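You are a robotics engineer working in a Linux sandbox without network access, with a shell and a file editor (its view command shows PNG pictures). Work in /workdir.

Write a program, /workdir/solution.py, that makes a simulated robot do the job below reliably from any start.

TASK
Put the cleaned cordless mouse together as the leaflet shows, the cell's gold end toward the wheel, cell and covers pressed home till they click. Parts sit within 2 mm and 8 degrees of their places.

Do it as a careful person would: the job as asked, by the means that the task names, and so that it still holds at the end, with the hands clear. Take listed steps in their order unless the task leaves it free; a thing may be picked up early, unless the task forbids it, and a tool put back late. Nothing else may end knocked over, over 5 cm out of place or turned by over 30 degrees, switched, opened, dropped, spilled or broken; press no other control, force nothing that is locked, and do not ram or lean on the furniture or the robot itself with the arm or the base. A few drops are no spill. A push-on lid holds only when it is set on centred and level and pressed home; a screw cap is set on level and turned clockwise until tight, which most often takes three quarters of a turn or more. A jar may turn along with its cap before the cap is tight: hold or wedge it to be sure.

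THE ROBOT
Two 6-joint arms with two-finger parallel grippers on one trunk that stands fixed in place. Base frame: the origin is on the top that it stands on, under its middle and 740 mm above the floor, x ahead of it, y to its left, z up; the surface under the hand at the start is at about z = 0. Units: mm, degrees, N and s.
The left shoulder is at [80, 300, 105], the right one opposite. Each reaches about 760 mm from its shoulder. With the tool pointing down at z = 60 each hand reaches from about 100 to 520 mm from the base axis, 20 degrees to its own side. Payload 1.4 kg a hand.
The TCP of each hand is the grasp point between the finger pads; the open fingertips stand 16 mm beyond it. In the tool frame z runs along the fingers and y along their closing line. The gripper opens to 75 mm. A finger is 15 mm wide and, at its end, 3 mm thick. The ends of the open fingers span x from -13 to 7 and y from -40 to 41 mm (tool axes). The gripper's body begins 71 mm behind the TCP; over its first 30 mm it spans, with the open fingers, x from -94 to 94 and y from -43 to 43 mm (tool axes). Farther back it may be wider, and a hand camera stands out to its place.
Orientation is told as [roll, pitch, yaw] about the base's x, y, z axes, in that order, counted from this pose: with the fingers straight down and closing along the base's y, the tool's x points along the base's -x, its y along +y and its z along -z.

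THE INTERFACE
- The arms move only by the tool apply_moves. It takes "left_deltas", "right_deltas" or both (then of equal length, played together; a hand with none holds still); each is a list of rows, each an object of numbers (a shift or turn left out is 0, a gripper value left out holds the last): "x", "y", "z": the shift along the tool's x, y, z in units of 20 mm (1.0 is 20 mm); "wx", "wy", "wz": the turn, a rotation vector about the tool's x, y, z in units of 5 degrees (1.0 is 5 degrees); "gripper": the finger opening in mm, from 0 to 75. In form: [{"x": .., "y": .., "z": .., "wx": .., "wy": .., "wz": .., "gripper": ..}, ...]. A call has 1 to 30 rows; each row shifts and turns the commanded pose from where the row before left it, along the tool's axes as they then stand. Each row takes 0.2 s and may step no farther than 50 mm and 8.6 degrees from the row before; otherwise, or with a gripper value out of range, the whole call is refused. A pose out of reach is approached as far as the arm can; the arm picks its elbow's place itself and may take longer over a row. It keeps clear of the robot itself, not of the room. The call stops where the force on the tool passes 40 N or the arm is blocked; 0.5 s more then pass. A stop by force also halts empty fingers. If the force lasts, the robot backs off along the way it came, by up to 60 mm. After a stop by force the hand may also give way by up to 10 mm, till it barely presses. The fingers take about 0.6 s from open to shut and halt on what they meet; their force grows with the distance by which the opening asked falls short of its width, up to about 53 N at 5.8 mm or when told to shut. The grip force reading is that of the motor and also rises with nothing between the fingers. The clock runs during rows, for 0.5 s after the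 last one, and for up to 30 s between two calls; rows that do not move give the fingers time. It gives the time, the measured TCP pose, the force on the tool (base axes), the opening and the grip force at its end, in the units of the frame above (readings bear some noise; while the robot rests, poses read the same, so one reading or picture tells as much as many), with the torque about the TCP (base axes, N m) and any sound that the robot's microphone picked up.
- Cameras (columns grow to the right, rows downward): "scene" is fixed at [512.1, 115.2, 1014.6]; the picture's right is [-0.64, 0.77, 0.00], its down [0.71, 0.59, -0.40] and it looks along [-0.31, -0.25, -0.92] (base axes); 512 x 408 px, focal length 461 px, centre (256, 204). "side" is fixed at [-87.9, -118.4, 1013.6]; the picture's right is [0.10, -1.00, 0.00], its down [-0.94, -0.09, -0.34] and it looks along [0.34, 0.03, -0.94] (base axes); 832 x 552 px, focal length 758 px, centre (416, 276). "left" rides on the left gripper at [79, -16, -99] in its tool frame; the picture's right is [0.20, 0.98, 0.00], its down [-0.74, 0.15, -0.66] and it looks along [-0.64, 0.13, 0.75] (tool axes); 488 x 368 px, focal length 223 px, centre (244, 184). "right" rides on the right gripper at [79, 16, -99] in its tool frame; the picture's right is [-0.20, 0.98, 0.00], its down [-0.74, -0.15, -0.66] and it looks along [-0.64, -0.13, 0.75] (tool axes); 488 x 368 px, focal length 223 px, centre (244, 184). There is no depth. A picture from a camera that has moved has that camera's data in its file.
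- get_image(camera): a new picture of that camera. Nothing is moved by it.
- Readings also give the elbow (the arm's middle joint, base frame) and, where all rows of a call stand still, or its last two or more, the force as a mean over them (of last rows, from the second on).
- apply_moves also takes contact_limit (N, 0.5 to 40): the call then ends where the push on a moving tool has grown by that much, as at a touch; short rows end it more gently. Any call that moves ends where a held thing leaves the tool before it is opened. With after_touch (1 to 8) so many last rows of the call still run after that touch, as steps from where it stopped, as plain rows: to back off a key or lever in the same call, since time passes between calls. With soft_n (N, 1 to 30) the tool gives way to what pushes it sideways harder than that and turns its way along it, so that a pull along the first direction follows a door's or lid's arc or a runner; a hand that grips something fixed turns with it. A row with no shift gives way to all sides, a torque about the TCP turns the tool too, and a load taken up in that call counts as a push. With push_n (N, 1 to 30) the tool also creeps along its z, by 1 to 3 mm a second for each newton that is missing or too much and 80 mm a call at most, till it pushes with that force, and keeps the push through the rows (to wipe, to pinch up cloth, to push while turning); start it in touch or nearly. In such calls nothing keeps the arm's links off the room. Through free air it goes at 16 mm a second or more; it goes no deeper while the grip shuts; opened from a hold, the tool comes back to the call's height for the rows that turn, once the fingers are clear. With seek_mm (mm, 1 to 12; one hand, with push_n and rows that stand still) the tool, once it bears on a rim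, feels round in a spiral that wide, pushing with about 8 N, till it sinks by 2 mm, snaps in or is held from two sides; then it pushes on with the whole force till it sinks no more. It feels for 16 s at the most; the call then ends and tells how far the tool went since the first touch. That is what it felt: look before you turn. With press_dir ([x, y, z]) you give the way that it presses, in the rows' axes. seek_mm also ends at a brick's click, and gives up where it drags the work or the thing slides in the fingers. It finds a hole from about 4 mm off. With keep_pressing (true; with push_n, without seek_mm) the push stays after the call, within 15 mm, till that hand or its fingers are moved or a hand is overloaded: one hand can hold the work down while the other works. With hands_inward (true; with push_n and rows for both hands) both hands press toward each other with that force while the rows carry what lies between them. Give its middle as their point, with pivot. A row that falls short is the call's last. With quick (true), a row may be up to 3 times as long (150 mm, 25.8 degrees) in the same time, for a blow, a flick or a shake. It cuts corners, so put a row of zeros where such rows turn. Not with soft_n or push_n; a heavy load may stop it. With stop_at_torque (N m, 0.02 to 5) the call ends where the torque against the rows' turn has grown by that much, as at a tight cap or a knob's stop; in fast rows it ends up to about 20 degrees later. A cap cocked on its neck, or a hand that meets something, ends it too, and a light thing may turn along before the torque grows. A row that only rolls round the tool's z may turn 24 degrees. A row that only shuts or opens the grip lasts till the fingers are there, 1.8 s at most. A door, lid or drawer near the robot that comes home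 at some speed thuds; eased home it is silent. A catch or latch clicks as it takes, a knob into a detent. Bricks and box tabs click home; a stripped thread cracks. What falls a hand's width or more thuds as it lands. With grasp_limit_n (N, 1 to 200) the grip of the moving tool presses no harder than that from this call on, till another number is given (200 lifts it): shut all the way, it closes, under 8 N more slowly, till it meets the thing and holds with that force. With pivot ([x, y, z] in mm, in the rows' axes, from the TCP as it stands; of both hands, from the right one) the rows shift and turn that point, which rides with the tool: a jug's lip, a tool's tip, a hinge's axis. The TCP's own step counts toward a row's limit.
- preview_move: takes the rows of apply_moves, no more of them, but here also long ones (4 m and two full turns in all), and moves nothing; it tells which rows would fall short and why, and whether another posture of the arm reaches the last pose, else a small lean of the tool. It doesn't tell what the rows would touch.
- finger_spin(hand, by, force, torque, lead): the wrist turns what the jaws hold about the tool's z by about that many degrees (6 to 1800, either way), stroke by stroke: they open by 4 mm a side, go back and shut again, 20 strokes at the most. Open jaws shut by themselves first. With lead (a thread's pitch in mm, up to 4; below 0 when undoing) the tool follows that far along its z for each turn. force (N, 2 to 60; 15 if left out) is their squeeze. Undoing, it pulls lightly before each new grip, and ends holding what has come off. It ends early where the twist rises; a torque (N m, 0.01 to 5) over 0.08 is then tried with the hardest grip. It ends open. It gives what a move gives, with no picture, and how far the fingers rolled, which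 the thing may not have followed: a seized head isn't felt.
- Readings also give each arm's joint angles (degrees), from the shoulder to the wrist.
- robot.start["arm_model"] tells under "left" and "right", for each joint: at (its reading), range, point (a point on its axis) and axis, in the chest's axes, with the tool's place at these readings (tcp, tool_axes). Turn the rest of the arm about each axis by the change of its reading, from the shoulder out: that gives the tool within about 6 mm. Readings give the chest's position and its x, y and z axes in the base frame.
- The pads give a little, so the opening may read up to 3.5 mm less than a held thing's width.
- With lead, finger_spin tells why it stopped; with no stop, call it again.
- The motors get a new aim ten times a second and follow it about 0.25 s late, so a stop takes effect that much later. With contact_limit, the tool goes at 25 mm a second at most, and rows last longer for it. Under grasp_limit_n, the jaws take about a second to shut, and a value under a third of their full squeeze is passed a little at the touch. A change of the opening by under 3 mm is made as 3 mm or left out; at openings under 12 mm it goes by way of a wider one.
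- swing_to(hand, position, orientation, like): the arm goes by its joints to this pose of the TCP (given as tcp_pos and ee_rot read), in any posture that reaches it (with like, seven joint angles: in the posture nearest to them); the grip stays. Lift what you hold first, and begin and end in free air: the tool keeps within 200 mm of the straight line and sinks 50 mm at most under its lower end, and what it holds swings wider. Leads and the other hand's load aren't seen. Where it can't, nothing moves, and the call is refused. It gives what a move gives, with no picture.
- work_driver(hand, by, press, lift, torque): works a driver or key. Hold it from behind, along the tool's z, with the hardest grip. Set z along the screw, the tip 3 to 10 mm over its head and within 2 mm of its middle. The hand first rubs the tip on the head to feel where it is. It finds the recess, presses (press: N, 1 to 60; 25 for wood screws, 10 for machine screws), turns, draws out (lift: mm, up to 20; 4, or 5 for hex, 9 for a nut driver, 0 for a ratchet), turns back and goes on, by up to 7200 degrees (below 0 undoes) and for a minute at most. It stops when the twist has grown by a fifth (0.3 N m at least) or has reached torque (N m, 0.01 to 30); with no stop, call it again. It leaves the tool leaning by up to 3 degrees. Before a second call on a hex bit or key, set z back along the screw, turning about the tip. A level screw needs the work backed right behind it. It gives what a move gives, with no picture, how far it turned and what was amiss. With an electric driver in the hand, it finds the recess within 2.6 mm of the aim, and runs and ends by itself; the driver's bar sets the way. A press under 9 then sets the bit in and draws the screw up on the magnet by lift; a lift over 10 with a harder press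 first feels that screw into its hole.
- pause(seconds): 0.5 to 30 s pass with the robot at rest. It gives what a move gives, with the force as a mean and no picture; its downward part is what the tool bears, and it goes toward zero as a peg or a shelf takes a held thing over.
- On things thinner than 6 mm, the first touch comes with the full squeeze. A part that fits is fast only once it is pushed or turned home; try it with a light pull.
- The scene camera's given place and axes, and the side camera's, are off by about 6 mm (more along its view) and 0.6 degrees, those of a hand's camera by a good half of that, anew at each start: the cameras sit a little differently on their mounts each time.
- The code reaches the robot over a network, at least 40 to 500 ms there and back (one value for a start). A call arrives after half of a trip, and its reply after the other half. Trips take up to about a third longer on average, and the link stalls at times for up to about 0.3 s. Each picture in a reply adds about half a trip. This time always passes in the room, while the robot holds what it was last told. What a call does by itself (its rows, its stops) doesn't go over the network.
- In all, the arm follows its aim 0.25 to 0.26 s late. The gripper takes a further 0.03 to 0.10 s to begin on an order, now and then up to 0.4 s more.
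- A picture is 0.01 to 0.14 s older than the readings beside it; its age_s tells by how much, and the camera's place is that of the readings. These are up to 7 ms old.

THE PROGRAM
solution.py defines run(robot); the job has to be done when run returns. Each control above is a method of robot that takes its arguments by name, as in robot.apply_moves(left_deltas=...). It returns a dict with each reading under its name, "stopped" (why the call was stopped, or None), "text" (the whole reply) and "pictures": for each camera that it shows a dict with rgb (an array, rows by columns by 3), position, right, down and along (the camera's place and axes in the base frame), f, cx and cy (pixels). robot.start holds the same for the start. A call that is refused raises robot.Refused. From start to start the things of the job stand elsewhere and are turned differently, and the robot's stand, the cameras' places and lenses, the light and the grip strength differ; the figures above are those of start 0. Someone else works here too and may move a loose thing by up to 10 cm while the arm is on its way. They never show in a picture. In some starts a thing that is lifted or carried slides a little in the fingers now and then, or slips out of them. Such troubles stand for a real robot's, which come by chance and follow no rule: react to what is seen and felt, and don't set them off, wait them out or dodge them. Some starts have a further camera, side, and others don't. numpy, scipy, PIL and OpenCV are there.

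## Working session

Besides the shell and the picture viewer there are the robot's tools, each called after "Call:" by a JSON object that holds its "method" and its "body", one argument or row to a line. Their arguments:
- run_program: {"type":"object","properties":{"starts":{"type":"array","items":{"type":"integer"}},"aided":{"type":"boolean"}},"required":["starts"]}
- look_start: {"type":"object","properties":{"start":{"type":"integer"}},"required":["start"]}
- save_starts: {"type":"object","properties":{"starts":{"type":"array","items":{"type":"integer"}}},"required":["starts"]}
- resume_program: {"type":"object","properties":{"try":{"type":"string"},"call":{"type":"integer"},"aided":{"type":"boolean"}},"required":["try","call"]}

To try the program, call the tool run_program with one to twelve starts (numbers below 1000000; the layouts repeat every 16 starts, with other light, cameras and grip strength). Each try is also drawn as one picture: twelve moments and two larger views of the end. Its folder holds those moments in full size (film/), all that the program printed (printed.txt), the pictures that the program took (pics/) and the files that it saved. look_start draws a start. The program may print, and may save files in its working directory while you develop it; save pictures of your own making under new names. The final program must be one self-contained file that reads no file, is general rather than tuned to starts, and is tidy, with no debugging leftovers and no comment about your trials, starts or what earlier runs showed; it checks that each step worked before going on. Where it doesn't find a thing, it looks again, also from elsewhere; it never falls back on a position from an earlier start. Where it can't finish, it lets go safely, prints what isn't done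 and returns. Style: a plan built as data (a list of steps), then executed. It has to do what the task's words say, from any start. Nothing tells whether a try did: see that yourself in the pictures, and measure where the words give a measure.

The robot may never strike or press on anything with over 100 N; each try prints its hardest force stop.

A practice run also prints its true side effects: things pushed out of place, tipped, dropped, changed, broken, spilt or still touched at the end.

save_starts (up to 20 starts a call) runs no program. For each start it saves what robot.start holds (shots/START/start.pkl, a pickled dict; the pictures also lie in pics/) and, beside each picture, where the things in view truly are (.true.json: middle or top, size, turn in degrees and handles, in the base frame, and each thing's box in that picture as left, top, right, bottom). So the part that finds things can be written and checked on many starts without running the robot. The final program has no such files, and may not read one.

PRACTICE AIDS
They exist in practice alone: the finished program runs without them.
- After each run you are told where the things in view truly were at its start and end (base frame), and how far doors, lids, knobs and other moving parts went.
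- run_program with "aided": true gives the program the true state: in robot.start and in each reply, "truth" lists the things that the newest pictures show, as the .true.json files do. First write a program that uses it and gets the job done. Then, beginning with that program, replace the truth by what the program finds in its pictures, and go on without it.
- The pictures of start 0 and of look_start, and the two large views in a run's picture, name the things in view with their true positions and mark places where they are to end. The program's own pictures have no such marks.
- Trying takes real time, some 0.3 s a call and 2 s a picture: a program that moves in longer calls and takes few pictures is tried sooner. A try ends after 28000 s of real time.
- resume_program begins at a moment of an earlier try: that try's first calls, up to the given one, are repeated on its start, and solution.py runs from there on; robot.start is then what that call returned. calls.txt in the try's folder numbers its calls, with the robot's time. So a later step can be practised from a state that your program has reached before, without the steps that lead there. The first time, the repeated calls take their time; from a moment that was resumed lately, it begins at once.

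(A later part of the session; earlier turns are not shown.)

View /workdir/w/a.png

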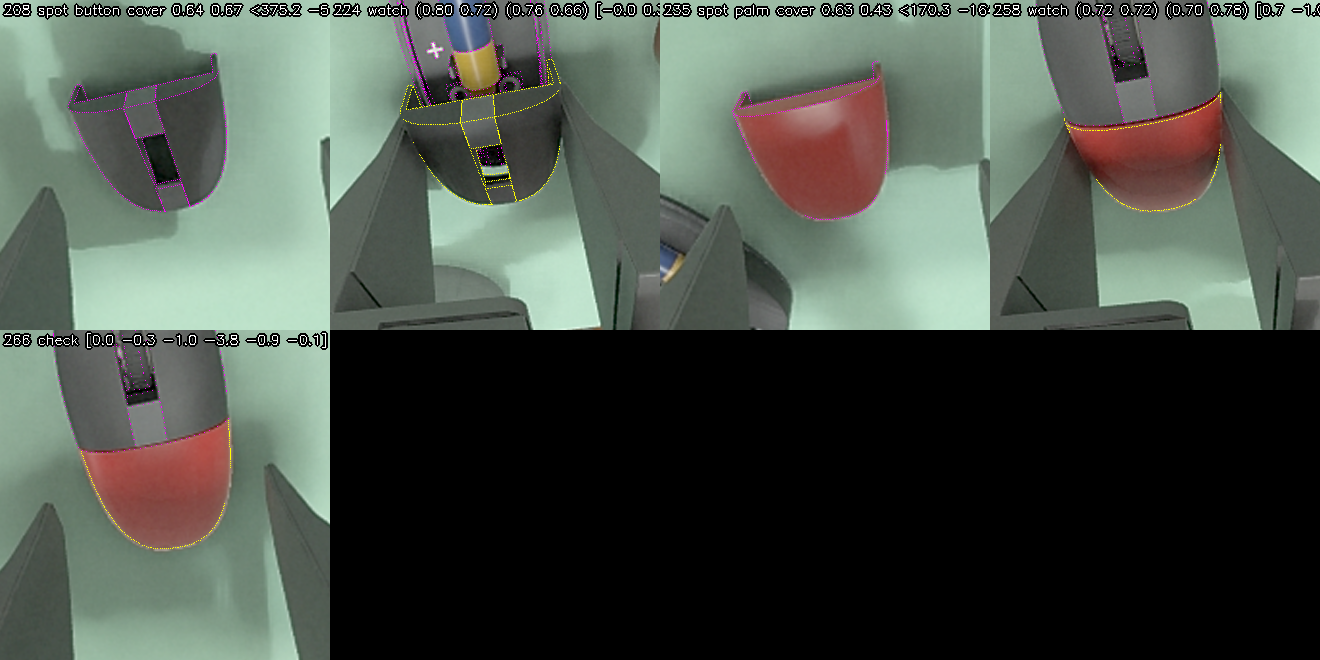

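```bash
cd /workdir/dev; cat build.sh; wc -l *.py; cat p1_geometry.py p2_models.py
```

```text
#!/bin/bash
cd /workdir/dev; cat p1_geometry.py p2_models.py p3_vision.py p4_arm.py p5_job.py p9_dev.py > ../solution.py; python3 -m py_compile ../solution.py && rm -rf ../__pycache__; wc -l ../solution.py; date
    23 dv.py
    21 e1.py
    23 e2.py
    27 e3.py
    28 e4.py
    23 e5.py
    30 e6.py
   186 eng.py
    60 fit_all.py
    39 fit_b.py
    75 fit_f.py
    23 fit_g.py
    22 fit_shell.py
    11 fs2.py
   111 lib0.py
    20 mont.py
    13 mont2.py
    85 p1_geometry.py
   194 p2_models.py
   288 p3_vision.py
   245 p4_arm.py
   495 p5_job.py
    36 p9_dev.py
    27 show.py
    14 t1.py
    15 t_a.py
    12 t_cal.py
    17 t_depth.py
     9 t_eval.py
    27 t_plan.py
    11 t_scene.py
    25 tones.py
  2235 total
"""Puts a cordless mouse together: board, wheel, cell, button cover and palm cover into the shell.

The scene camera tells roughly where the parts lie. A hand's camera then fits a model of each part
to its picture, and the arm is corrected until the part in the fingers is over its seat. Lengths
are in mm, angles in degrees, forces in N.
"""
import itertools
from dataclasses import dataclass, replace

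import cv2
import numpy as np
from scipy.spatial import ConvexHull, cKDTree
from scipy.spatial.transform import Rotation


class Trouble(Exception):
    """A step went wrong in a way that another attempt may put right."""


# ---------------------------------------------------------------- poses (4 x 4 matrices)

def pose(rotation=np.eye(3), position=(0, 0, 0)):
    matrix = np.eye(4)
    matrix[:3, :3], matrix[:3, 3] = rotation, position
    return matrix


def turn(x=0, y=0, z=0):
    """The pose that is turned by this rotation vector."""
    return pose(cv2.Rodrigues(np.radians(np.array([x, y, z], float)))[0])


def shift(x=0, y=0, z=0):
    return pose(position=(x, y, z))


def flat(x, y, z, yaw):
    return shift(x, y, z) @ turn(z=yaw)


def inverse(matrix):
    return pose(matrix[:3, :3].T, -matrix[:3, :3].T @ matrix[:3, 3])


def apply(matrix, points):
    return np.asarray(points, float) @ matrix[:3, :3].T + matrix[:3, 3]


def twist(step):
    return shift(*step[:3]) @ turn(*step[3:])


def untwist(matrix):
    return np.r_[matrix[:3, 3], Rotation.from_matrix(matrix[:3, :3]).as_rotvec(degrees=True)]


def gap(start, end):
    """Shift and rotation vector from one pose to another, along the base's axes."""
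    return np.r_[end[:3, 3] - start[:3, 3], untwist(end @ inverse(start))[3:]]


def yaw_of(matrix):
    return np.degrees(np.arctan2(matrix[1, 0] - matrix[0, 1], matrix[0, 0] + matrix[1, 1]))


def tilt_of(matrix):
    return np.degrees(np.arccos(np.clip(matrix[2, 2], -1, 1)))


def wrap(angle):
    return (angle + 180) % 360 - 180


def length(vectors):
    return np.linalg.norm(vectors, axis=-1)


def unit(vectors):
    return vectors / np.maximum(length(vectors), 1e-9)[..., None]


def lattice(*axes):
    return np.stack(np.meshgrid(*axes), -1).astype(float)


# ---------------------------------------------------------------- shapes

TABLE, SHELL, BLACK, FINGER, WHITE, CIRCUIT, GOLD, BLUE, RED, STEEL, GREY, BRIGHT = range(12)


class Model:
    """A solid made of convex pieces, each given as (corners, stuff)."""

    def __init__(self, pieces):
        self.pieces = pieces
        points, planes, edges, owners = [], [], [], []
        for number, (corners, _) in enumerate(pieces):
            hull = ConvexHull(corners)
            faces, face = np.unique(hull.equations.round(4), axis=0, return_inverse=True)
            face = face.ravel() + len(planes)
            for i, (triangle, beside) in enumerate(zip(hull.simplices + len(points), hull.neighbors)):
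                edges += [(triangle[k - 1], triangle[k - 2], face[i], face[j])
                          for k, j in enumerate(beside) if j > i and face[i] != face[j]]
            owners += [number] * len(faces)
            points += list(hull.points)
            planes += list(faces)
        self.points, self.planes, self.edges, self.owners = map(np.array, (points, planes, edges, owners))
        self.stuffs = np.array([stuff for _, stuff in pieces])
        self.sharp = (self.planes[self.edges[:, 2], :3] * self.planes[self.edges[:, 3], :3]).sum(1) < 0.85

    def heights(self, eye):
        """How far the eye stands in front of each face."""
        return self.planes[:, :3] @ eye + self.planes[:, 3]

    def cast(self, eye, rays):
        """For each ray, one over the depth at which it meets the solid (0: never) and the stuff there."""
        heights = self.heights(eye)
        heights[abs(heights) < 1e-6] = -1e-6
        scaled = (-self.planes[:, :3] / heights[:, None]).astype(np.float32)
        entry, leave = np.zeros((2, len(self.pieces), len(rays)), np.float32)
        for bound, faces, extreme in ((entry, heights > 0, np.minimum), (leave, heights < 0, np.maximum)):
            pieces, first = np.unique(self.owners[faces], return_index=True)
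            bound[pieces] = extreme.reduceat(rays.astype(np.float32) @ scaled[faces].T, first, axis=1).T
        nearness = np.where(entry > np.maximum(leave, 0), entry, 0)
        return nearness.max(0), self.stuffs[nearness.argmax(0)]


def box(xs, ys, zs):
    return list(itertools.product(xs, ys, zs))


def lathe(axis, profile, at=(0, 0, 0), sides=24):
    """A round solid about the x, y or z axis, from pairs of radius and place along that axis."""
    angles = np.linspace(0, 2 * np.pi, sides, endpoint=False)
    ring = np.c_[np.cos(angles), np.sin(angles)]
    return np.vstack([np.insert(radius * ring, axis, along, axis=1) for radius, along in profile]) + at


def outline(inset, z, count=49):
    """The mouse's oval outline; the first half of its points goes round the front."""
    angles = np.linspace(0, 2 * np.pi, count)
    ring = np.c_[np.cos(angles), np.sin(angles)]
    ring /= (abs(ring) ** 2.6).sum(1, keepdims=True) ** (1 / 2.6)
    return np.c_[ring * (27 - inset, 54 - inset), np.full(count, z)]


def wall(corners, sections, stuff):
    rings = [outline(inset, z) for inset, z in corners]
    return [(np.vstack([ring[k:k + 2] for ring in rings]), stuff) for k in range(sections)]


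def mirrored(pieces):
    return pieces + [(np.multiply(corners, (-1, 1, 1)), stuff) for corners, stuff in pieces]


def moved(pieces, place):
    return [(apply(place, corners), stuff) for corners, stuff in pieces]


def shell_pieces():
    return [(np.vstack([outline(1, 0), outline(0, 1.5), outline(0, 5)]), SHELL),
            *wall([(2.5, 4.9), (4.5, 9.9), (4.65, 9.9), (4.65, 4.9)], 48, SHELL),
            *mirrored([(lathe(2, [(1.5, 1), (1.5, 9.5), (0.5, 12.2)], (10, 12, 0), 12), SHELL),
                       (box((7.55, 10), (-5, -1), (5, 15.3)), SHELL),
                       (box((7.55, 10), (-40, -36), (5, 15.3)), SHELL)]),
            (box((-4.5, 4.5), (6, 7), (5, 18.9)), GOLD),
            (box((-4.5, 4.5), (-48.3, -47.5), (5, 18.9)), STEEL),
            (box((11.9, 18.1), (-8.8, -7.4), (5, 5.1)), WHITE),
            (box((14.3, 15.7), (-11.2, -5), (5, 5.1)), WHITE),
            (box((12, 17.8), (-31.8, -29), (5, 5.1)), WHITE)]


def board_pieces():
    horns = [(box((4.6, 7.9), (inner, outer), (11.9, 13.7)) + box((6, 7.9), (flare, outer), (16,)), WHITE)
             for inner, flare, outer in ((2.05, 0, -1.5), (5.95, 8, 9.5))]
    return [(box((-15, 15), (-15, 15), (0, 1.45)), CIRCUIT),
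            (box((-4, 4), (-14, -9.2), (1.45, 3.6)), BLACK),
            *mirrored([(lathe(2, [(4.3, 1.45), (4.3, 1.5)], (10, -10, 0)), WHITE),
                       (lathe(2, [(2.15, 1.45), (2.15, 1.55)], (10, -10, 0)), CIRCUIT),
                       (box((4.6, 7.9), (-1.5, 9.5), (1.45, 11.9)), WHITE), *horns,
                       (box((9.35, 14.5), (1, 13), (1.45, 7.2)), BLACK),
                       (box((10.8, 13.2), (8.8, 10.4), (7.2, 7.9)), RED)])]


def wheel_pieces():
    return [(lathe(0, [(10.8, -3.5), (12, -2), (12, 2), (10.8, 3.5)], sides=36), BLACK),
            (lathe(0, [(8.5, -3.6), (8.5, 3.6)]), WHITE),
            (lathe(0, [(1.5, -8.5), (1.5, 8.5)], sides=16), WHITE)]


def cell_pieces():
    return [(lathe(1, [(7.2, -25.15), (7.2, 9.3)], sides=32), BLUE),
            (lathe(1, [(7.2, 9.3), (7.2, 24.2)], sides=32), GOLD),
            (lathe(1, [(2.4, 24.2), (2.4, 25.5)], sides=16), STEEL),
            (lathe(1, [(5.3, -25.25), (5.3, -25.15)]), STEEL)]


def button_cover_pieces():
    def half_width(y):
        return 27 * (1 - (y / 54) ** 2.6) ** (1 / 2.6)

    def roof(x, y):
        ridge = (12.8 + 2.2 * y / 54) * (1 - y / 54)
        return x, y, 16.6 + ridge * max(1 - (abs(x) / half_width(y)) ** 2.44, 0) ** 0.48

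    rows = 54 * np.sin(np.linspace(0, 1.44, 13))
    button = [roof(5.3 + (half_width(y) - 5.3) * part, y)
              for y in rows for part in (0, 0.3, 0.55, 0.72, 0.85, 0.94, 0.985, 1)]
    strips = [([roof(x, y) for x in (-5.3, 5.3) for y in ends] + box((-5.3, 5.3), ends, (16.6,)), GREY)
              for ends in ((0, 13), (39.5, 53.6))]
    pieces = (wall([(0, 0), (2, 0), (0, 16.6), (2, 16.6)], 24, BLACK) + strips
              + mirrored([(button + box((5.3,), rows, (16.6,)), BLACK)]))
    return moved(pieces, shift(y=-26.9))


def palm_cover_pieces():
    rim = outline(0, 0)[:25]
    lengthwise = (rim[:, 1] / 54) ** 2
    dome = [np.c_[rim[:, :2] * size, 17 + 12.1 * ((1 - lengthwise) * (1 - size ** 2.74) ** 0.55
                                                  + lengthwise * (1 - size ** 3.3) ** 0.58)]
            for size in (1, 0.985, 0.95, 0.89, 0.8, 0.68, 0.52, 0.3, 0)]
    pieces = wall([(0, 0), (2, 0), (0, 17), (2, 17)], 24, RED) + [(np.vstack(dome), RED)]
    return moved(pieces, flat(0, 26.9, 0, 180))


def finger_model(opening, last=-56):
    """Both fingers in the tool's frame, from their tips back to the given z."""
    sections = [box((-3.5, 5.7), (0.1, 2.3), (14.9,)), box((-5.8, 6.7), (0.1, 2.8), (13.4,)),
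                box((-17.5, 6.7), (0.1, 5.1), (0.2,)), box((-29, 6.7), (0.9, 7.4), (-12.7,)),
                box((-17.6 + 0.9 * last, 6.7), (0.1 - 0.06 * last, 2.1 - 0.42 * last), (last,))]
    finger = moved([(sum(sections[:4], []), FINGER), (sum(sections[3:], []), FINGER)], shift(y=opening / 2))
    return Model(finger + [(corners * (1, -1, 1), stuff) for corners, stuff in finger])


FINGERTIPS = np.array([1.0, 0.0, 15.0])  # the middle of the fingers' end in the tool's frame
LEAFLET = Model([(box((0, 193), (-210, 210), (0,)) + box((135,), (-210, 210), (265,)), WHITE)])


@dataclass(eq=False)
class Part:
    """A part of the mouse. Its y axis points to the mouse's nose; the fingers close along its x."""
    name: str
    model: Model
    rest: float             # height of its origin over the table
    seat: tuple             # place of its origin in the shell
    grip: tuple             # where the fingertips go
    width: float            # between the fingers
    squeeze: float
    way_in: tuple = ()      # stations on the way down to the seat: offset along y, height, allowed error
    clicks: bool = False    # whether it is pressed home
    spin: int = None        # the axis about which it looks the same
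    view: float = 0         # how much better its seat is seen from the nose than from the tail
    pitch: float = 0        # the hand's pitch at which its seat is seen best

    def __post_init__(self):
        self.top = self.model.points[:, 2].max()
        self.radius = np.sqrt(ConvexHull(self.model.points[:, :2]).volume / np.pi)
        rays = lattice(np.arange(-60, 60), np.arange(-60, 60), [-1000]).reshape(-1, 3)
        nearness, stuffs = self.model.cast(np.array([0, 0, 1000]), rays)
        self.mix = np.bincount(stuffs[nearness > 0], minlength=BRIGHT + 1) / (nearness > 0).sum()

    def spread(self, *values):
        """Uncertainties of its pose, less the turn that cannot be seen."""
        return np.where(np.arange(-3, 3) == (np.nan if self.spin is None else self.spin), 0.01, values)


BOTTOM = Part('bottom shell', Model(shell_pieces()), 0, (0, 0, 0), (0, -4, 3), 54, 20)
BOARD = Part('board', Model(board_pieces()), 0, (0, 22, 5), (0, 4, 10.3), 15.8, 18,
             ((2.2, 21, 1.2), (0.6, 10.5, 0.6)), view=-6, pitch=10)
WHEEL = Part('wheel', Model(wheel_pieces()), 12, (0, 26, 18.5), (0, 0, 4.8), 7, 18,
             ((0, 18.5, 0.7),), spin=0, pitch=10)
CELL = Part('cell', Model(cell_pieces()), 7.25, (0, -20.8, 12.5), (0, 0, -3.8), 14.5, 30,
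            ((0, 17.5, 0.6),), clicks=True, spin=1, view=6, pitch=19)
BUTTON_COVER = Part('button cover', Model(button_cover_pieces()), 0, (0, 27, 5), (0, -15, 7), 54, 25,
                    ((0, 26, 2.5), (0.2, 9, 0.7)), clicks=True, view=-40)
PALM_COVER = Part('palm cover', Model(palm_cover_pieces()), 0, (0, -27, 5), (0, 15, 7), 54, 25,
                  ((-4, 33, 2), (-1, 9, 0.7)), clicks=True, view=40)
PARTS = (BOTTOM, BOARD, WHEEL, CELL, BUTTON_COVER, PALM_COVER)
```

```bash
cd /workdir/dev; cat p3_vision.py
```

```text
# ---------------------------------------------------------------- seeing

# Each stuff's tone: brightness, red over green and blue over green, as logarithms relative to the
# table in the same picture. Rows: stuff, mean tone, spread.
TONES = [(TABLE, (-.3, 0, -.01), (.42, .06, .05)), (SHELL, (-.8, .23, .15), (.45, .09, .07)),
         (SHELL, (-2, .17, .1), (.5, .12, .1)), (BLACK, (-1.15, .21, .11), (.4, .11, .09)),
         (BLACK, (-2.2, .15, .05), (.5, .15, .13)), (FINGER, (-1.35, .18, .06), (.38, .11, .08)),
         (WHITE, (0, .26, .08), (.45, .09, .07)), (WHITE, (-.8, .22, .03), (.35, .08, .06)),
         (CIRCUIT, (-.85, -.12, -.12), (.4, .2, .14)), (CIRCUIT, (-1.9, -.25, -.22), (.5, .2, .15)),
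         (GOLD, (-.6, .47, -.7), (.6, .15, .3)), (GOLD, (-1.9, .2, -.6), (.4, .2, .3)),
         (BLUE, (-1.3, -.06, .6), (.8, .2, .25)), (RED, (-.8, 1.25, .08), (.6, .45, .13)),
         (STEEL, (-.5, .24, .1), (.7, .12, .12)), (GREY, (-.65, .23, .15), (.45, .09, .07)),
         (BRIGHT, (0, .2, .1), (.4, .5, .4))]
COLOURS = np.array([(118, 160, 136), (72, 77, 77), (45, 49, 47), (36, 42, 37), (170, 175, 160), (50, 80, 58),
                    (150, 126, 45), (33, 50, 85), (140, 40, 37), (105, 108, 100), (78, 84, 83),
                    (140, 160, 145)], float)
SHADES = np.array([(1 / 3, 1, 0), (1 / 3, -1, -1.5), (1 / 3, 0, 1.5)])  # colour to lightness and two hues
LOOKS = COLOURS / COLOURS[TABLE] @ SHADES


@dataclass(eq=False)
class Body:
    """A model at a pose, with the pose that is expected of it and by how much it may differ."""
    model: Model
    pose: np.ndarray
    spread: np.ndarray = None
    expected: np.ndarray = None
    fit: float = 0.0        # the share of its edges that the picture bears out


class Shot:
    """A picture, its camera's pose, and the known bodies that stand in the way."""

    def __init__(self, picture, camera=None, blockers=(), background=TABLE):
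        self.rgb = picture['rgb'].astype(np.float32)
        self.focal, self.centre = picture['f'], np.array([picture['cx'], picture['cy']]) - 0.5
        self.camera = self.told_camera(picture) if camera is None else camera
        self.blockers, self.background = list(blockers), background
        self.table = self.table_colour()
        self.agreement = self.agreements(cv2.GaussianBlur(self.rgb, (0, 0), 0.6))
        grey = cv2.GaussianBlur(self.rgb.mean(2), (0, 0), 0.7)
        contrast = abs(grey / (cv2.medianBlur(grey.astype(np.uint8), 25) + 1.0) - 1)
        self.occupied = np.maximum(1 - self.agreement[TABLE], np.clip(5 * contrast - 0.5, 0, 1)).astype(np.float32)
        self.shades = ((self.rgb + 4) / self.table @ SHADES).astype(np.float32)
        self.visible = np.ones(self.rgb.shape[:2], np.float32)
        for body in blockers:
            self.hide(body)

    @staticmethod
    def told_camera(picture):
        axes = np.array([picture['right'], picture['down'], picture['along']]).T
        return pose(Rotation.from_matrix(axes).as_matrix(), picture['position'])

    def table_colour(self):
        colours = cv2.blur(self.rgb, (5, 5))[::3, ::3].reshape(-1, 3) + 4
        red, blue = np.log(colours[:, ::2] / colours[:, 1:2]).T
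        green = colours[(red < -0.17) & (red > -0.8) & (blue < 0.1) & (blue > -0.5) & (colours[:, 1] > 60)]
        if len(green) < 50:
            raise Trouble('the table is not in view')
        low, high = np.percentile(green[:, 1], [50, 90])
        return np.median(green[(green[:, 1] >= low) & (green[:, 1] <= high)], axis=0)

    def tones(self, colours):
        red, green, blue = np.moveaxis(np.log((np.maximum(colours, 0) + 4) / self.table), -1, 0)
        return np.stack([(red + green + blue) / 3, red - green, blue - green], -1)

    def agreements(self, colours):
        """For each stuff, from 0 to 1, how well the colours agree with it."""
        tones = self.tones(colours)
        misfit = np.full((BRIGHT + 1,) + tones.shape[:-1], np.inf, np.float32)
        for stuff, mean, spread in TONES:
            misfit[stuff] = np.minimum(misfit[stuff], (((tones - mean) / spread) ** 2).sum(-1))
        return 1 / (1 + (np.maximum(misfit - 0.6 * misfit[:BRIGHT].min(0), 0) / 6) ** 2)

    def hide(self, body):
        for corners, _ in body.model.pieces:
            corners = apply(inverse(self.camera) @ body.pose, corners)
            if corners[:, 2].min() > 5:
                hull = cv2.convexHull(self.pixels(corners).round().astype(np.int32))
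                cv2.fillConvexPoly(self.visible, hull, 0)

    def pixels(self, points):
        """Where points, given in the camera's frame, show in the picture."""
        return self.centre + self.focal * points[..., :2] / np.maximum(points[..., 2:], 1)

    def read(self, layer, points):
        """The values of a layer of the picture at a grid of points in the base frame."""
        pixels = self.pixels(apply(inverse(self.camera), points))
        return cv2.remap(layer, pixels.astype(np.float32), None, cv2.INTER_LINEAR)

    def cast(self, bodies, pixels):
        rays = np.c_[(pixels - self.centre) / self.focal, np.ones(len(pixels))]
        nearness, stuffs = np.zeros(len(rays)), np.full(len(rays), self.background)
        for body in bodies:
            camera = inverse(body.pose) @ self.camera
            near, stuff = body.model.cast(camera[:3, 3], rays @ camera[:3, :3].T)
            nearness, stuffs = np.maximum(nearness, near), np.where(near > nearness, stuff, stuffs)
        return nearness, stuffs

    def slide(self, body, reach, others=()):
        """Shifts a body across the view, by up to reach, to where its colours agree best with the
        picture and the table shows all round it. Gives the agreement, from 0 to 1."""
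        seen = inverse(self.camera) @ body.pose
        corners = self.pixels(apply(seen, body.model.points))
        step = max(np.ptp(corners, axis=0).max() / 44, 0.4)
        size = (np.ptp(corners, axis=0) / step).astype(int) + 9
        origin = corners.min(0) - 4 * step
        grid = origin + step * lattice(range(size[0]), range(size[1]))
        nearness, stuffs = (layer.reshape(size[::-1]) for layer in self.cast([body], grid.reshape(-1, 2)))
        inside = nearness > 0
        around = (cv2.dilate(inside.astype(np.uint8), np.ones((7, 7))) > 0) & ~inside
        if others:
            near, stuff = (layer.reshape(size[::-1]) for layer in self.cast(others, grid.reshape(-1, 2)))
            inside, stuffs = inside & (near < nearness), np.where(near > nearness, stuff, stuffs)
        weights = np.where(inside, np.bincount(stuffs[inside], minlength=BRIGHT + 1)[stuffs] + 4.0, np.inf) ** -0.5
        weights = 0.65 * weights / max(weights.sum(), 1e-6) + 0.35 * around / max(around.sum(), 1)

        cells = int(reach * self.focal / max(seen[2, 3], 30) / step)
        window = origin + step * lattice(range(-cells, size[0] + cells), range(-cells, size[1] + cells))

        def correlate(layer, mask):
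            layer = cv2.remap(layer, window.astype(np.float32), None, cv2.INTER_LINEAR)
            return cv2.matchTemplate(layer, mask.astype(np.float32), cv2.TM_CCORR)

        shown = correlate(self.visible, weights)
        agreed = sum(correlate(self.agreement[stuff] * self.visible, weights * (stuffs == stuff))
                     for stuff in np.unique(stuffs)) / (0.85 * shown + 0.15)
        area = (inside | around) / max((inside | around).sum(), 1)
        look = cv2.GaussianBlur(LOOKS[stuffs], (0, 0), 0.5 / step)
        look -= (look * area[..., None]).sum((0, 1))
        shades, shown = self.shades * self.visible[..., None], correlate(self.visible, area) + 1e-3
        variance = correlate((self.shades * shades).sum(2), area) + correlate(self.visible, area * (look ** 2).sum(2))
        covariance = correlate(shades, look * area[..., None])
        for k in range(3):
            seen_sum, look_sum = correlate(shades[..., k], area), correlate(self.visible, area * look[..., k])
            variance -= (seen_sum ** 2 + look_sum ** 2) / shown
            covariance -= seen_sum * look_sum / shown
        alike = 2 * covariance / (variance + 0.003)
        scores = (agreed + alike) / 2
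        _, best, _, at = cv2.minMaxLoc(scores)
        offset = (np.array(at) - cells) * step * seen[2, 3] / self.focal
        body.pose = shift(*self.camera[:3, :2] @ offset) @ body.pose
        return best

    def edges(self, body, scene, creases):
        """Points on the body's edges that should show: in its own frame, as pixels, the way across
        the edge, and the stuffs on the two sides."""
        model, seen = body.model, inverse(self.camera) @ body.pose
        one, other = (model.heights(inverse(seen)[:3, 3]) > 0)[model.edges[:, 2:].T]
        ends = model.points[model.edges[(one != other) | (one & other & model.sharp & creases), :2]]
        lines = np.diff(self.pixels(apply(seen, ends)), axis=1)[:, 0]
        reached = np.cumsum(length(lines))
        stops = np.arange(0.5, reached[-1], max(1, reached[-1] / 2500))
        which = np.searchsorted(reached, stops)
        left = ((reached[which] - stops) / length(lines)[which])[:, None]
        points = ends[which, 0] * left + ends[which, 1] * (1 - left)
        pixels, depth = self.pixels(apply(seen, points)), apply(seen, points)[:, 2]
        across = unit(lines[which, ::-1] * (1, -1))
        nearness, stuffs = (layer.reshape(4, -1) for layer in self.cast(
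            scene, np.vstack([pixels + offset * across for offset in (-0.03, 0.03, -0.8, 0.8)])))
        depths = 1 / np.maximum(nearness[:2], 1e-6)
        bend = abs(nearness[2:].sum(0) - nearness[:2].sum(0)) * depth * self.focal
        real = (stuffs[0] != stuffs[1]) | creases & ((np.ptp(depths, axis=0) > 0.7) | (bend > 0.4))
        keep = (real & (depths.min(0) > depth - 0.3) & (stuffs[:2] == stuffs[2:]).all(0)
                & (pixels > 3).all(1) & (pixels < np.subtract(self.rgb.shape[1::-1], 4)).all(1))
        return points[keep], pixels[keep], across[keep], stuffs[:2, keep]

    def offsets(self, pixels, across, stuffs, reach):
        """How far across each expected edge the picture has one between those stuffs, and how surely."""
        offsets = np.arange(-4 * reach - 8, 4 * reach + 9) / 4
        line = pixels[:, None] + across[:, None] * offsets[:, None]
        colours = sum(cv2.remap(self.rgb, (line + side * across[:, None, ::-1] * (1, -1)).astype(np.float32),
                                None, cv2.INTER_CUBIC, borderMode=cv2.BORDER_REPLICATE)
                      for side in (-0.7, 0, 0.7)) / 3
        rows, offsets = np.arange(len(pixels)), offsets[8:-8]
        before, after = self.agreements(colours)[stuffs, rows]
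        agreed = np.maximum(before[:, :-16], before[:, 3:-13]) * np.maximum(after[:, 16:], after[:, 13:-3])
        change = colours[:, 10:-6] - colours[:, 6:-10]
        contrast, strength = COLOURS[stuffs[1]] - COLOURS[stuffs[0]], length(change)
        faint = length(contrast) < 40
        right_way = faint[:, None] | ((unit(change) * unit(contrast)[:, None]).sum(-1) > -0.1)
        peaks = strength * right_way * (strength >= np.roll(strength, 1, 1)) * (strength > np.roll(strength, -1, 1))
        best = 1 + (np.sqrt(peaks) * agreed * np.exp(-(offsets / reach) ** 2 * 0.8))[:, 1:-1].argmax(1)
        left, middle, right = (strength[rows, best + k] for k in (-1, 0, 1))
        found = offsets[best] + np.clip(0.5 * (left - right) / np.minimum(left - 2 * middle + right, -1e-6), -1, 1) / 4
        return found, np.clip((peaks[rows, best] - 5) / 25, 0, 1) * agreed[rows, best] * np.where(faint, 0.5, 1), faint

    def fit(self, bodies, reaches=(4, 3, 2, 1.5, 1.5)):
        """Adjusts the bodies' poses until their edges lie on the picture's."""
        for body in bodies:
            body.expected = body.pose if body.expected is None else body.expected
        for reach, body in itertools.product(reaches, bodies):
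            points, pixels, across, stuffs = self.edges(body, bodies + self.blockers, reach < 3)
            if len(points) < 12:
                body.fit = 0.0
                continue
            found, sure, faint = self.offsets(pixels, across, stuffs, reach)
            seen = inverse(self.camera) @ body.pose
            spots = apply(seen, points)
            slope = np.c_[across, -(across * spots[:, :2]).sum(1) / spots[:, 2]] * self.focal / spots[:, 2:]
            slope = slope @ seen[:3, :3]
            slopes = np.c_[slope, np.radians(np.cross(points, slope))]
            prior, back = body.spread ** -2.0, untwist(inverse(body.pose) @ body.expected)
            step = np.zeros(6)
            for scale in np.maximum(0.3, reach / 3 * 0.7 ** np.arange(6)):
                weights = sure / (1 + ((found - slopes @ step) / scale) ** 2) ** 2 / scale ** 2 / 3
                body.information = slopes.T @ (slopes * weights[:, None]) + np.diag(prior)
                step = np.linalg.solve(body.information, slopes.T @ (weights * found) + prior * back)
            body.pose = body.pose @ twist(step)
            borne_out = (abs(found - slopes @ step) < 0.7) & (sure > 0.1)
            body.fit = (borne_out & ~faint).sum() / ((~faint).sum() + 5)

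    def spots(self, part, count):
        """The places on the table that look most like a lone thing of the part's size and colours."""
        grid = lattice(WORK_X, WORK_Y, [part.rest + part.top / 2])[:, :, 0]
        size = part.radius / (WORK_X[1] - WORK_X[0])
        radii = length(lattice(*[np.arange(-int(2.2 * size), int(2.2 * size) + 1)] * 2)) / size

        def mean(layer, region):
            return cv2.filter2D(self.read(layer * self.occupied * self.visible, grid), -1, region / region.sum())

        scores = sum(share * np.minimum(mean(self.agreement[stuff], radii < 0.9) / share ** 0.5, 1)
                     for stuff, share in enumerate(part.mix) if share > 0.02)
        scores = scores - 1.2 * mean(1, (radii > 1.5) & (radii < 2.2))
        scores = cv2.GaussianBlur(scores, (0, 0), 0.2 * size)
        peaks = (scores == cv2.dilate(scores, np.ones((int(size) * 2 + 1,) * 2))) & (scores > 0.1)
        return grid[peaks][np.argsort(-scores[peaks])[:count], :2]

    def find(self, part, spots):
        """The best match for the part lying at one of these spots: (agreement, body), or (0, None)."""
        matches = []
        for x, y in spots:
            trials = [Body(part.model, flat(x, y, part.rest, yaw)) for yaw in range(0, 180 if part is WHEEL else 360, 15)]
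            scores = np.array([self.slide(body, 8 + part.radius / 2) for body in trials])
            peaks = (scores >= np.roll(scores, 1)) & (scores >= np.roll(scores, -1))
            matches += [(scores[k], trials[k]) for k in np.flatnonzero(peaks)]
        matches.sort(key=lambda match: -match[0])
        best = (0.0, None)
        for score, body in matches[:5]:
            if score > max(matches[0][0] - 0.15, 0.45):
                self.ground(body, part)
                self.slide(body, 4)
                body.spread = part.spread(8, 8, 5, 2, 2, 10)
                self.fit([body])
                best = max(best, (self.rate(body), body), key=lambda match: match[0])
        return best

    def best(self, part, places, reach):
        """The best match for the part lying within reach of one of these poses: (agreement, body)."""
        body = max((Body(part.model, place) for place in places), key=lambda body: self.slide(body, reach))
        body.spread = part.spread(8, 8, 8, 3, 3, 10)
        self.fit([body], (6, 4, 3, 2, 1.5, 1.5))
        return self.rate(body), body

    def rate(self, body):
        """How well the picture bears out a fitted body's colours and edges, from 0 to 1."""
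        return 0.7 * self.slide(body, 0) + 0.3 * body.fit

    def ground(self, body, part):
        """Moves a body along the line of sight until it rests on the table."""
        sight = body.pose[:3, 3] - self.camera[:3, 3]
        body.pose = shift(*sight * (part.rest - body.pose[2, 3]) / sight[2]) @ body.pose


WORK_X, WORK_Y = np.arange(0, 540, 2.0), np.arange(-450, 450, 2.0)  # the stretch of table that is searched


def find_leaflet(shot):
    """The leaflet's stand as a body, found by its foot and its lower sides; None if it is not in view."""
    def edge_points(inset):
        up = np.linspace(15, 110, 6)
        foot = [(inset * 0.45 if inset > 0 else inset, y, max(inset, 0) * 0.89) for y in np.linspace(-195, 195, 22)]
        return np.array(foot + [(0.45 * s, side * (210 - inset), 0.89 * s) for s in up for side in (-1, 1)])

    paper = cv2.dilate(shot.agreement[WHITE] * (1 - shot.agreement[TABLE]), np.ones((3, 3)))

    def search(xs, ys, yaws, inset):
        places = lattice(xs, ys, [0]).reshape(-1, 1, 3)
        scores = [sum(shot.read(layer, places + apply(turn(z=yaw), edge_points(side * inset))).mean(1)
                      for layer, side in ((paper, 1), (shot.agreement[TABLE], -1))) / 2 for yaw in yaws]
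        k, i = np.unravel_index(np.argmax(scores), np.shape(scores))
        return scores[k][i], places[i, 0, 0], places[i, 0, 1], yaws[k]

    _, x, y, yaw = search(np.arange(320, 700, 10), np.arange(-420, 420, 14), np.arange(-48, 49, 4), 14)
    score, x, y, yaw = search(x + np.arange(-20, 21, 2), y + np.arange(-20, 21, 3), yaw + np.arange(-5, 6), 4)
    return Body(LEAFLET, flat(x, y, 0, yaw), fit=score) if score > 0.7 else None
```

```bash
cd /workdir/dev; cat p4_arm.py
```

```text
# ---------------------------------------------------------------- moving

DOWN = np.diag([-1.0, 1.0, -1.0, 1.0])                    # the tool with its fingers straight down
JOINTS = [0, 1, 3, 4, 5, 6]                               # of the seven readings, those that move
STIFFNESS = np.radians([80, 80, 80, 10, 10, 10]) * 1000   # N mm for each degree off its aim
JERK = np.array([0.12, 0.18, 0.16, 0.15, 0.13, 0.1])      # by how much a joint's slip misses its aim
SUBSETS = np.array(list(itertools.product((False, True), repeat=6)))[1:]
# Balls (x, y, z, radius) that hold the camera, the gripper's body, the wrist and the fingers.
HAND = np.array([(82, 0, -108, 36), (-8, 40, -72, 26), (-8, -40, -72, 26), (-70, 40, -72, 26), (-70, -40, -72, 26),
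                 (-44, 0, -125, 35), (-44, 0, -185, 45), (-4, 38, 4, 10), (-4, -38, 4, 10)], float)


def distance_to_rod(points, start, end):
    along = np.subtract(end, start)
    share = np.clip((points - start) @ along / (along @ along), 0, 1)
    return length(points - start - share[:, None] * along)


class Arm:
    """One arm with its gripper and camera. Its joints stick and slip, so each is aimed past its goal
    by the lag that it has lately shown in that direction."""

    def __init__(self, robot, side):
        self.robot, self.side = robot, side
        self.outward = 1 if side == 'left' else -1
        model = robot.start['arm_model'][side]
        chest = np.array(robot.start['chest position'])
        self.zero, self.limits = np.array(model['at'])[JOINTS], np.array(model['range'])[JOINTS]
        self.points, self.axes = np.array(model['point'])[JOINTS] + chest, unit(np.array(model['axis'])[JOINTS])
        self.flange = pose(Rotation.from_matrix(np.transpose(model['tool_axes'])).as_matrix(), model['tcp'] + chest)
        self.skew = np.zeros(3)          # how the hand is turned from its reading, along the arm's heading
        self.clicks = 0
        self.note(robot.start)
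        self.aim = self.reading
        self.lag = np.array([[0.45, 1.15, 0.75, 0.75, 0.8, 0.8], [-0.45, -1.65, -0.7, -1.1, -0.8, -0.9]])
        self.mount = inverse(self.tool) @ Shot.told_camera(robot.start['pictures'][side])
        self.parked = False
        self.held = self.in_hand = None  # the part in the fingers and its pose in the tool's frame
        self.grip = None                 # the tool's pose in that part's frame, as it was meant to be

    def chain(self, joints):
        """The tool's pose as the robot reads it, and a point and the direction of each joint's axis."""
        link, points, axes = np.eye(4), [], []
        for point, axis, angle in zip(self.points, self.axes, joints - self.zero):
            points.append(apply(link, point))
            axes.append(link[:3, :3] @ axis)
            step = turn(*axis * angle)
            step[:3, 3] = point - step[:3, :3] @ point
            link = link @ step
        return link @ self.flange, np.array(points), np.array(axes)

    def skewed(self, reading, joints):
        """Where the tool truly is at a reading, as far as that is known."""
        return pose((turn(*apply(turn(z=joints[0]), self.skew)) @ reading)[:3, :3], reading[:3, 3])

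    def tool_at(self, joints):
        return self.skewed(self.chain(joints)[0], joints)

    def learn(self, rotation, bodies):
        """Takes in that the hand, and so all that it has just seen, is further turned by this much."""
        before = self.tool
        self.skew = np.clip(self.skew + apply(turn(z=-self.joints[0]), rotation), -11, 11)
        self.tool = self.skewed(self.reading, self.joints)
        for body in bodies:
            body.pose = self.tool @ inverse(before) @ body.pose

    def jacobian(self, joints):
        """The tool's pose, and its shift and turn for a degree of each joint."""
        tool, points, axes = self.chain(joints)
        return self.skewed(tool, joints), np.vstack([np.radians(np.cross(axes, tool[:3, 3] - points)).T, axes.T])

    def solve(self, goal, joints=None):
        """The joint angles for a pose of the tool, or None."""
        if joints is None:
            x, y, _ = apply(goal, (-44, 0, -166)) - self.points[0]
            heading = np.degrees(np.arctan2(y, x))
            joints = self.zero.copy()
            joints[0] = heading * self.axes[0, 2]
            joints[5] = wrap(yaw_of(goal @ DOWN) - heading) * np.sign(self.axes[5, 2])
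        for _ in range(20):
            tool, jacobian = self.jacobian(joints)
            error = gap(tool, goal)
            if length(error) < 0.01:
                return joints
            step = np.linalg.solve(jacobian.T @ jacobian + 0.002 * np.eye(6), jacobian.T @ error)
            joints = joints + step * min(1, 25 / abs(step).max())
        return None

    def margin(self, joints):
        """How far the joints are from the ends of their ranges."""
        return -np.inf if joints is None else min(*joints - self.limits[:, 0], *self.limits[:, 1] - joints)

    def clearance(self, joints, leaflet):
        """The room between the hand and the table or leaflet, and between the hand and the robot."""
        tool, points, _ = self.chain(joints)
        centres = np.vstack([apply(tool, HAND[:, :3]), points[3], (points[2] + points[3]) / 2])
        radii = np.r_[HAND[:, 3], 50, 45]
        room = (centres[:7, 2] - radii[:7]).min() - 10
        if leaflet is not None:
            outside = apply(inverse(leaflet.pose), centres) @ LEAFLET.planes[:, :3].T + LEAFLET.planes[:, 3]
            room = min(room, (outside.max(1) - radii).min())
        base = self.points[0] * (1, 1, 0)
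        rods = [((0, 0, 0), (-20, 0, 600), 22), ((0, 0, 0), (0, 0, 20), 52),
                (base, base + (0, 0, 105), 55), (points[1], points[2], 45)]
        return room, min((distance_to_rod(centres, *rod[:2]) - rod[2] - radii)[:9].min() for rod in rods)

    def note(self, reply):
        rotation = Rotation.from_euler('xyz', reply[self.side + '_ee_rot'], degrees=True).as_matrix()
        self.reading = pose(rotation, reply[self.side + '_tcp_pos']) @ DOWN
        read = np.array(reply[self.side + '_joint angles'])[JOINTS]
        self.tool = self.skewed(self.reading, read)
        solved = self.solve(self.tool, read)
        self.joints = read if solved is None else solved
        self.opening = reply[self.side + '_grip_width']
        self.clicks += any(sound in str(reply.get('heard')) for sound in ('snap', 'click'))

    @staticmethod
    def row(start, end):
        step = untwist(inverse(start) @ end) / (20, 20, 20, 5, 5, 5)
        return dict(zip(('x', 'y', 'z', 'wx', 'wy', 'wz'), map(float, step)))

    def send(self, rows, **options):
        for first in range(0, len(rows), 30):
            reply = self.robot.apply_moves(**{self.side + '_deltas': rows[first:first + 30]}, **options)
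            self.note(reply)
            if reply['stopped'] or 'out of reach' in reply['text']:
                self.regain()
                raise Trouble(f"the {self.side} arm was stopped ({reply['stopped'] or 'out of reach'})")

    def regain(self):
        """After a stop the arm's aim is not known: lifts the hand and sets the aim anew."""
        up = self.row(self.reading, shift(z=12) @ self.reading)
        self.note(self.robot.apply_moves(**{self.side + '_deltas': [up] * 4 + [{}]}))
        self.aim = self.reading
        angles = Rotation.from_matrix((self.aim @ DOWN)[:3, :3]).as_euler('xyz', degrees=True)
        try:
            self.robot.swing_to(hand=self.side, position=self.aim[:3, 3].tolist(), orientation=angles.tolist(),
                                like=np.insert(self.joints, 2, 0).tolist())
        except self.robot.Refused:
            pass
        self.note(self.robot.pause(seconds=1))

    def play(self, aims, opening=None):
        """Gives the motors these joint angles, one after the other."""
        rows = []
        for joints in aims:
            start, goal = self.aim, self.chain(joints)[0]
            whole = untwist(inverse(start) @ goal)
            count = 1 + int(max(length(whole[:3]) / 48, length(whole[3:]) / 8.3))
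            for k in range(1, count + 1):
                step = start @ twist(whole * k / count)
                rows.append(self.row(self.aim, step))
                self.aim = step
        if opening is not None:
            rows[0]['gripper'] = float(opening)
        self.send(rows + [{}])

    def follow(self, path, opening=None, touching=False):
        """Takes the joints along a path, with their lag made up for."""
        before, lead, aims = self.joints, self.lag.mean(0), []
        way = np.zeros(6)
        for joints in path:
            way = np.where(abs(joints - before) > 0.01, np.sign(joints - before), way)
            lead = np.where(way > 0, self.lag[0], np.where(way < 0, self.lag[1], lead))
            if not aims:
                aims += [before + 0.8 * lead] * 2
            aims.append(joints + lead)
            before = joints
        start = self.joints
        self.parked = False
        self.play(aims, opening)
        if not touching:
            moving = np.flatnonzero((way != 0) & (way * (path[-1] - start) > 0))
            change = np.clip(path[-1] - self.joints, -0.8, 0.8)
            self.lag[(way[moving] < 0).astype(int), moving] += 0.45 * change[moving]
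            self.lag = np.clip(self.lag, [[-0.3], [-3]], [[3], [0.3]])

    def line(self, goal, step=6):
        """The joints' path that takes the tool straight to a pose."""
        whole, joints, path = untwist(inverse(self.tool) @ goal), self.joints, []
        count = 2 + int(max(length(whole[:3]) / step, length(whole[3:]) / 4))
        for k in range(1, count + 1):
            joints = self.solve(self.tool @ twist(whole * k / count), joints)
            if self.margin(joints) < -0.5:
                raise Trouble(f'the {self.side} arm cannot reach far enough')
            path.append(joints)
        return path

    def settle(self, goal, tolerance):
        """Brings the tool to a pose within a tolerance (shifts and turns along the base's axes).
        Every joint that moves slips by chance, so the last steps are made with as few as will do."""
        if length(gap(self.tool, goal)[:3]) > 6:
            self.follow(self.line(goal))
        for _ in range(7):
            if (abs(gap(self.tool, goal)) < tolerance).all():
                return
            effect = self.jacobian(self.joints)[1] / np.array(tolerance)[:, None]
            wanted = effect @ (self.line(goal)[-1] - self.joints)
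            steps = [np.linalg.lstsq(effect * subset, wanted, rcond=None)[0] * subset for subset in SUBSETS]
            misses = [((effect @ step - wanted) ** 2).sum() + ((effect * JERK * subset) ** 2).sum()
                      for step, subset in zip(steps, SUBSETS)]
            self.follow([self.joints + steps[np.argmin(misses)]])

    def lean(self, force):
        """Pushes straight down with a force on what the tool touches, then eases off."""
        start = self.joints
        give = -force * np.degrees(self.jacobian(start)[1][2]) / STIFFNESS
        lead = np.where(give > 0, self.lag[0], self.lag[1]) * np.minimum(abs(give), 1)
        self.play([start + lead + give * share for share in (0.15, 0.3, 0.5, 0.7, 0.85, 1, 1, 1)])
        self.play([self.joints + give * share for share in (0.6, 0.3, 0.1, 0)])

    def rise(self, height):
        self.follow(self.line(shift(z=height) @ self.tool))

    def fingers(self, opening, squeeze=200):
        self.send([{'gripper': float(opening)}] + [{}] * 3, grasp_limit_n=squeeze)

    def allows(self, path):
        """Whether the robot's own guard lets the arm take this path and move a little about its end."""
        picks = np.unique(np.linspace(0, len(path) - 1, 22).round().astype(int))
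        poses = [self.aim] + [self.chain(path[k])[0] for k in picks]
        poses += [shift(*offset) @ poses[-1] for offset in ((7, 0, 0), (0, 7, 0), (-7, 0, 0), (0, -7, 0))]
        rows = [self.row(start, end) for start, end in zip(poses, poses[1:])]
        return 'would meet' not in self.robot.preview_move(**{self.side + '_deltas': rows})['text']

    def look(self, past_held=True):
        """A picture of the hand's camera, in which the fingers, and unless told otherwise the
        part that they hold, count as standing in the way."""
        picture = self.robot.get_image(camera=self.side)['pictures'][self.side]
        blockers = [Body(finger_model(self.opening), self.tool)]
        if self.held and past_held:
            blockers.append(Body(self.held.model, self.tool @ self.in_hand))
        return Shot(picture, self.tool @ self.mount, blockers)

    def calibrate(self, picture):
        """Finds where the camera sits on the hand from how it sees the open fingers."""
        shot = Shot(picture, self.mount, background=BRIGHT)
        fingers = Body(finger_model(self.opening, -40), np.eye(4), np.array([3, 3, 3, 0.2, 0.2, 0.2]), np.eye(4))
        shot.slide(fingers, 12)
        shot.fit([fingers], (6, 5, 4, 3, 3, 3))
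        if fingers.fit > 0.5:
            self.mount = inverse(fingers.pose) @ self.mount
        return fingers.fit > 0.5
```

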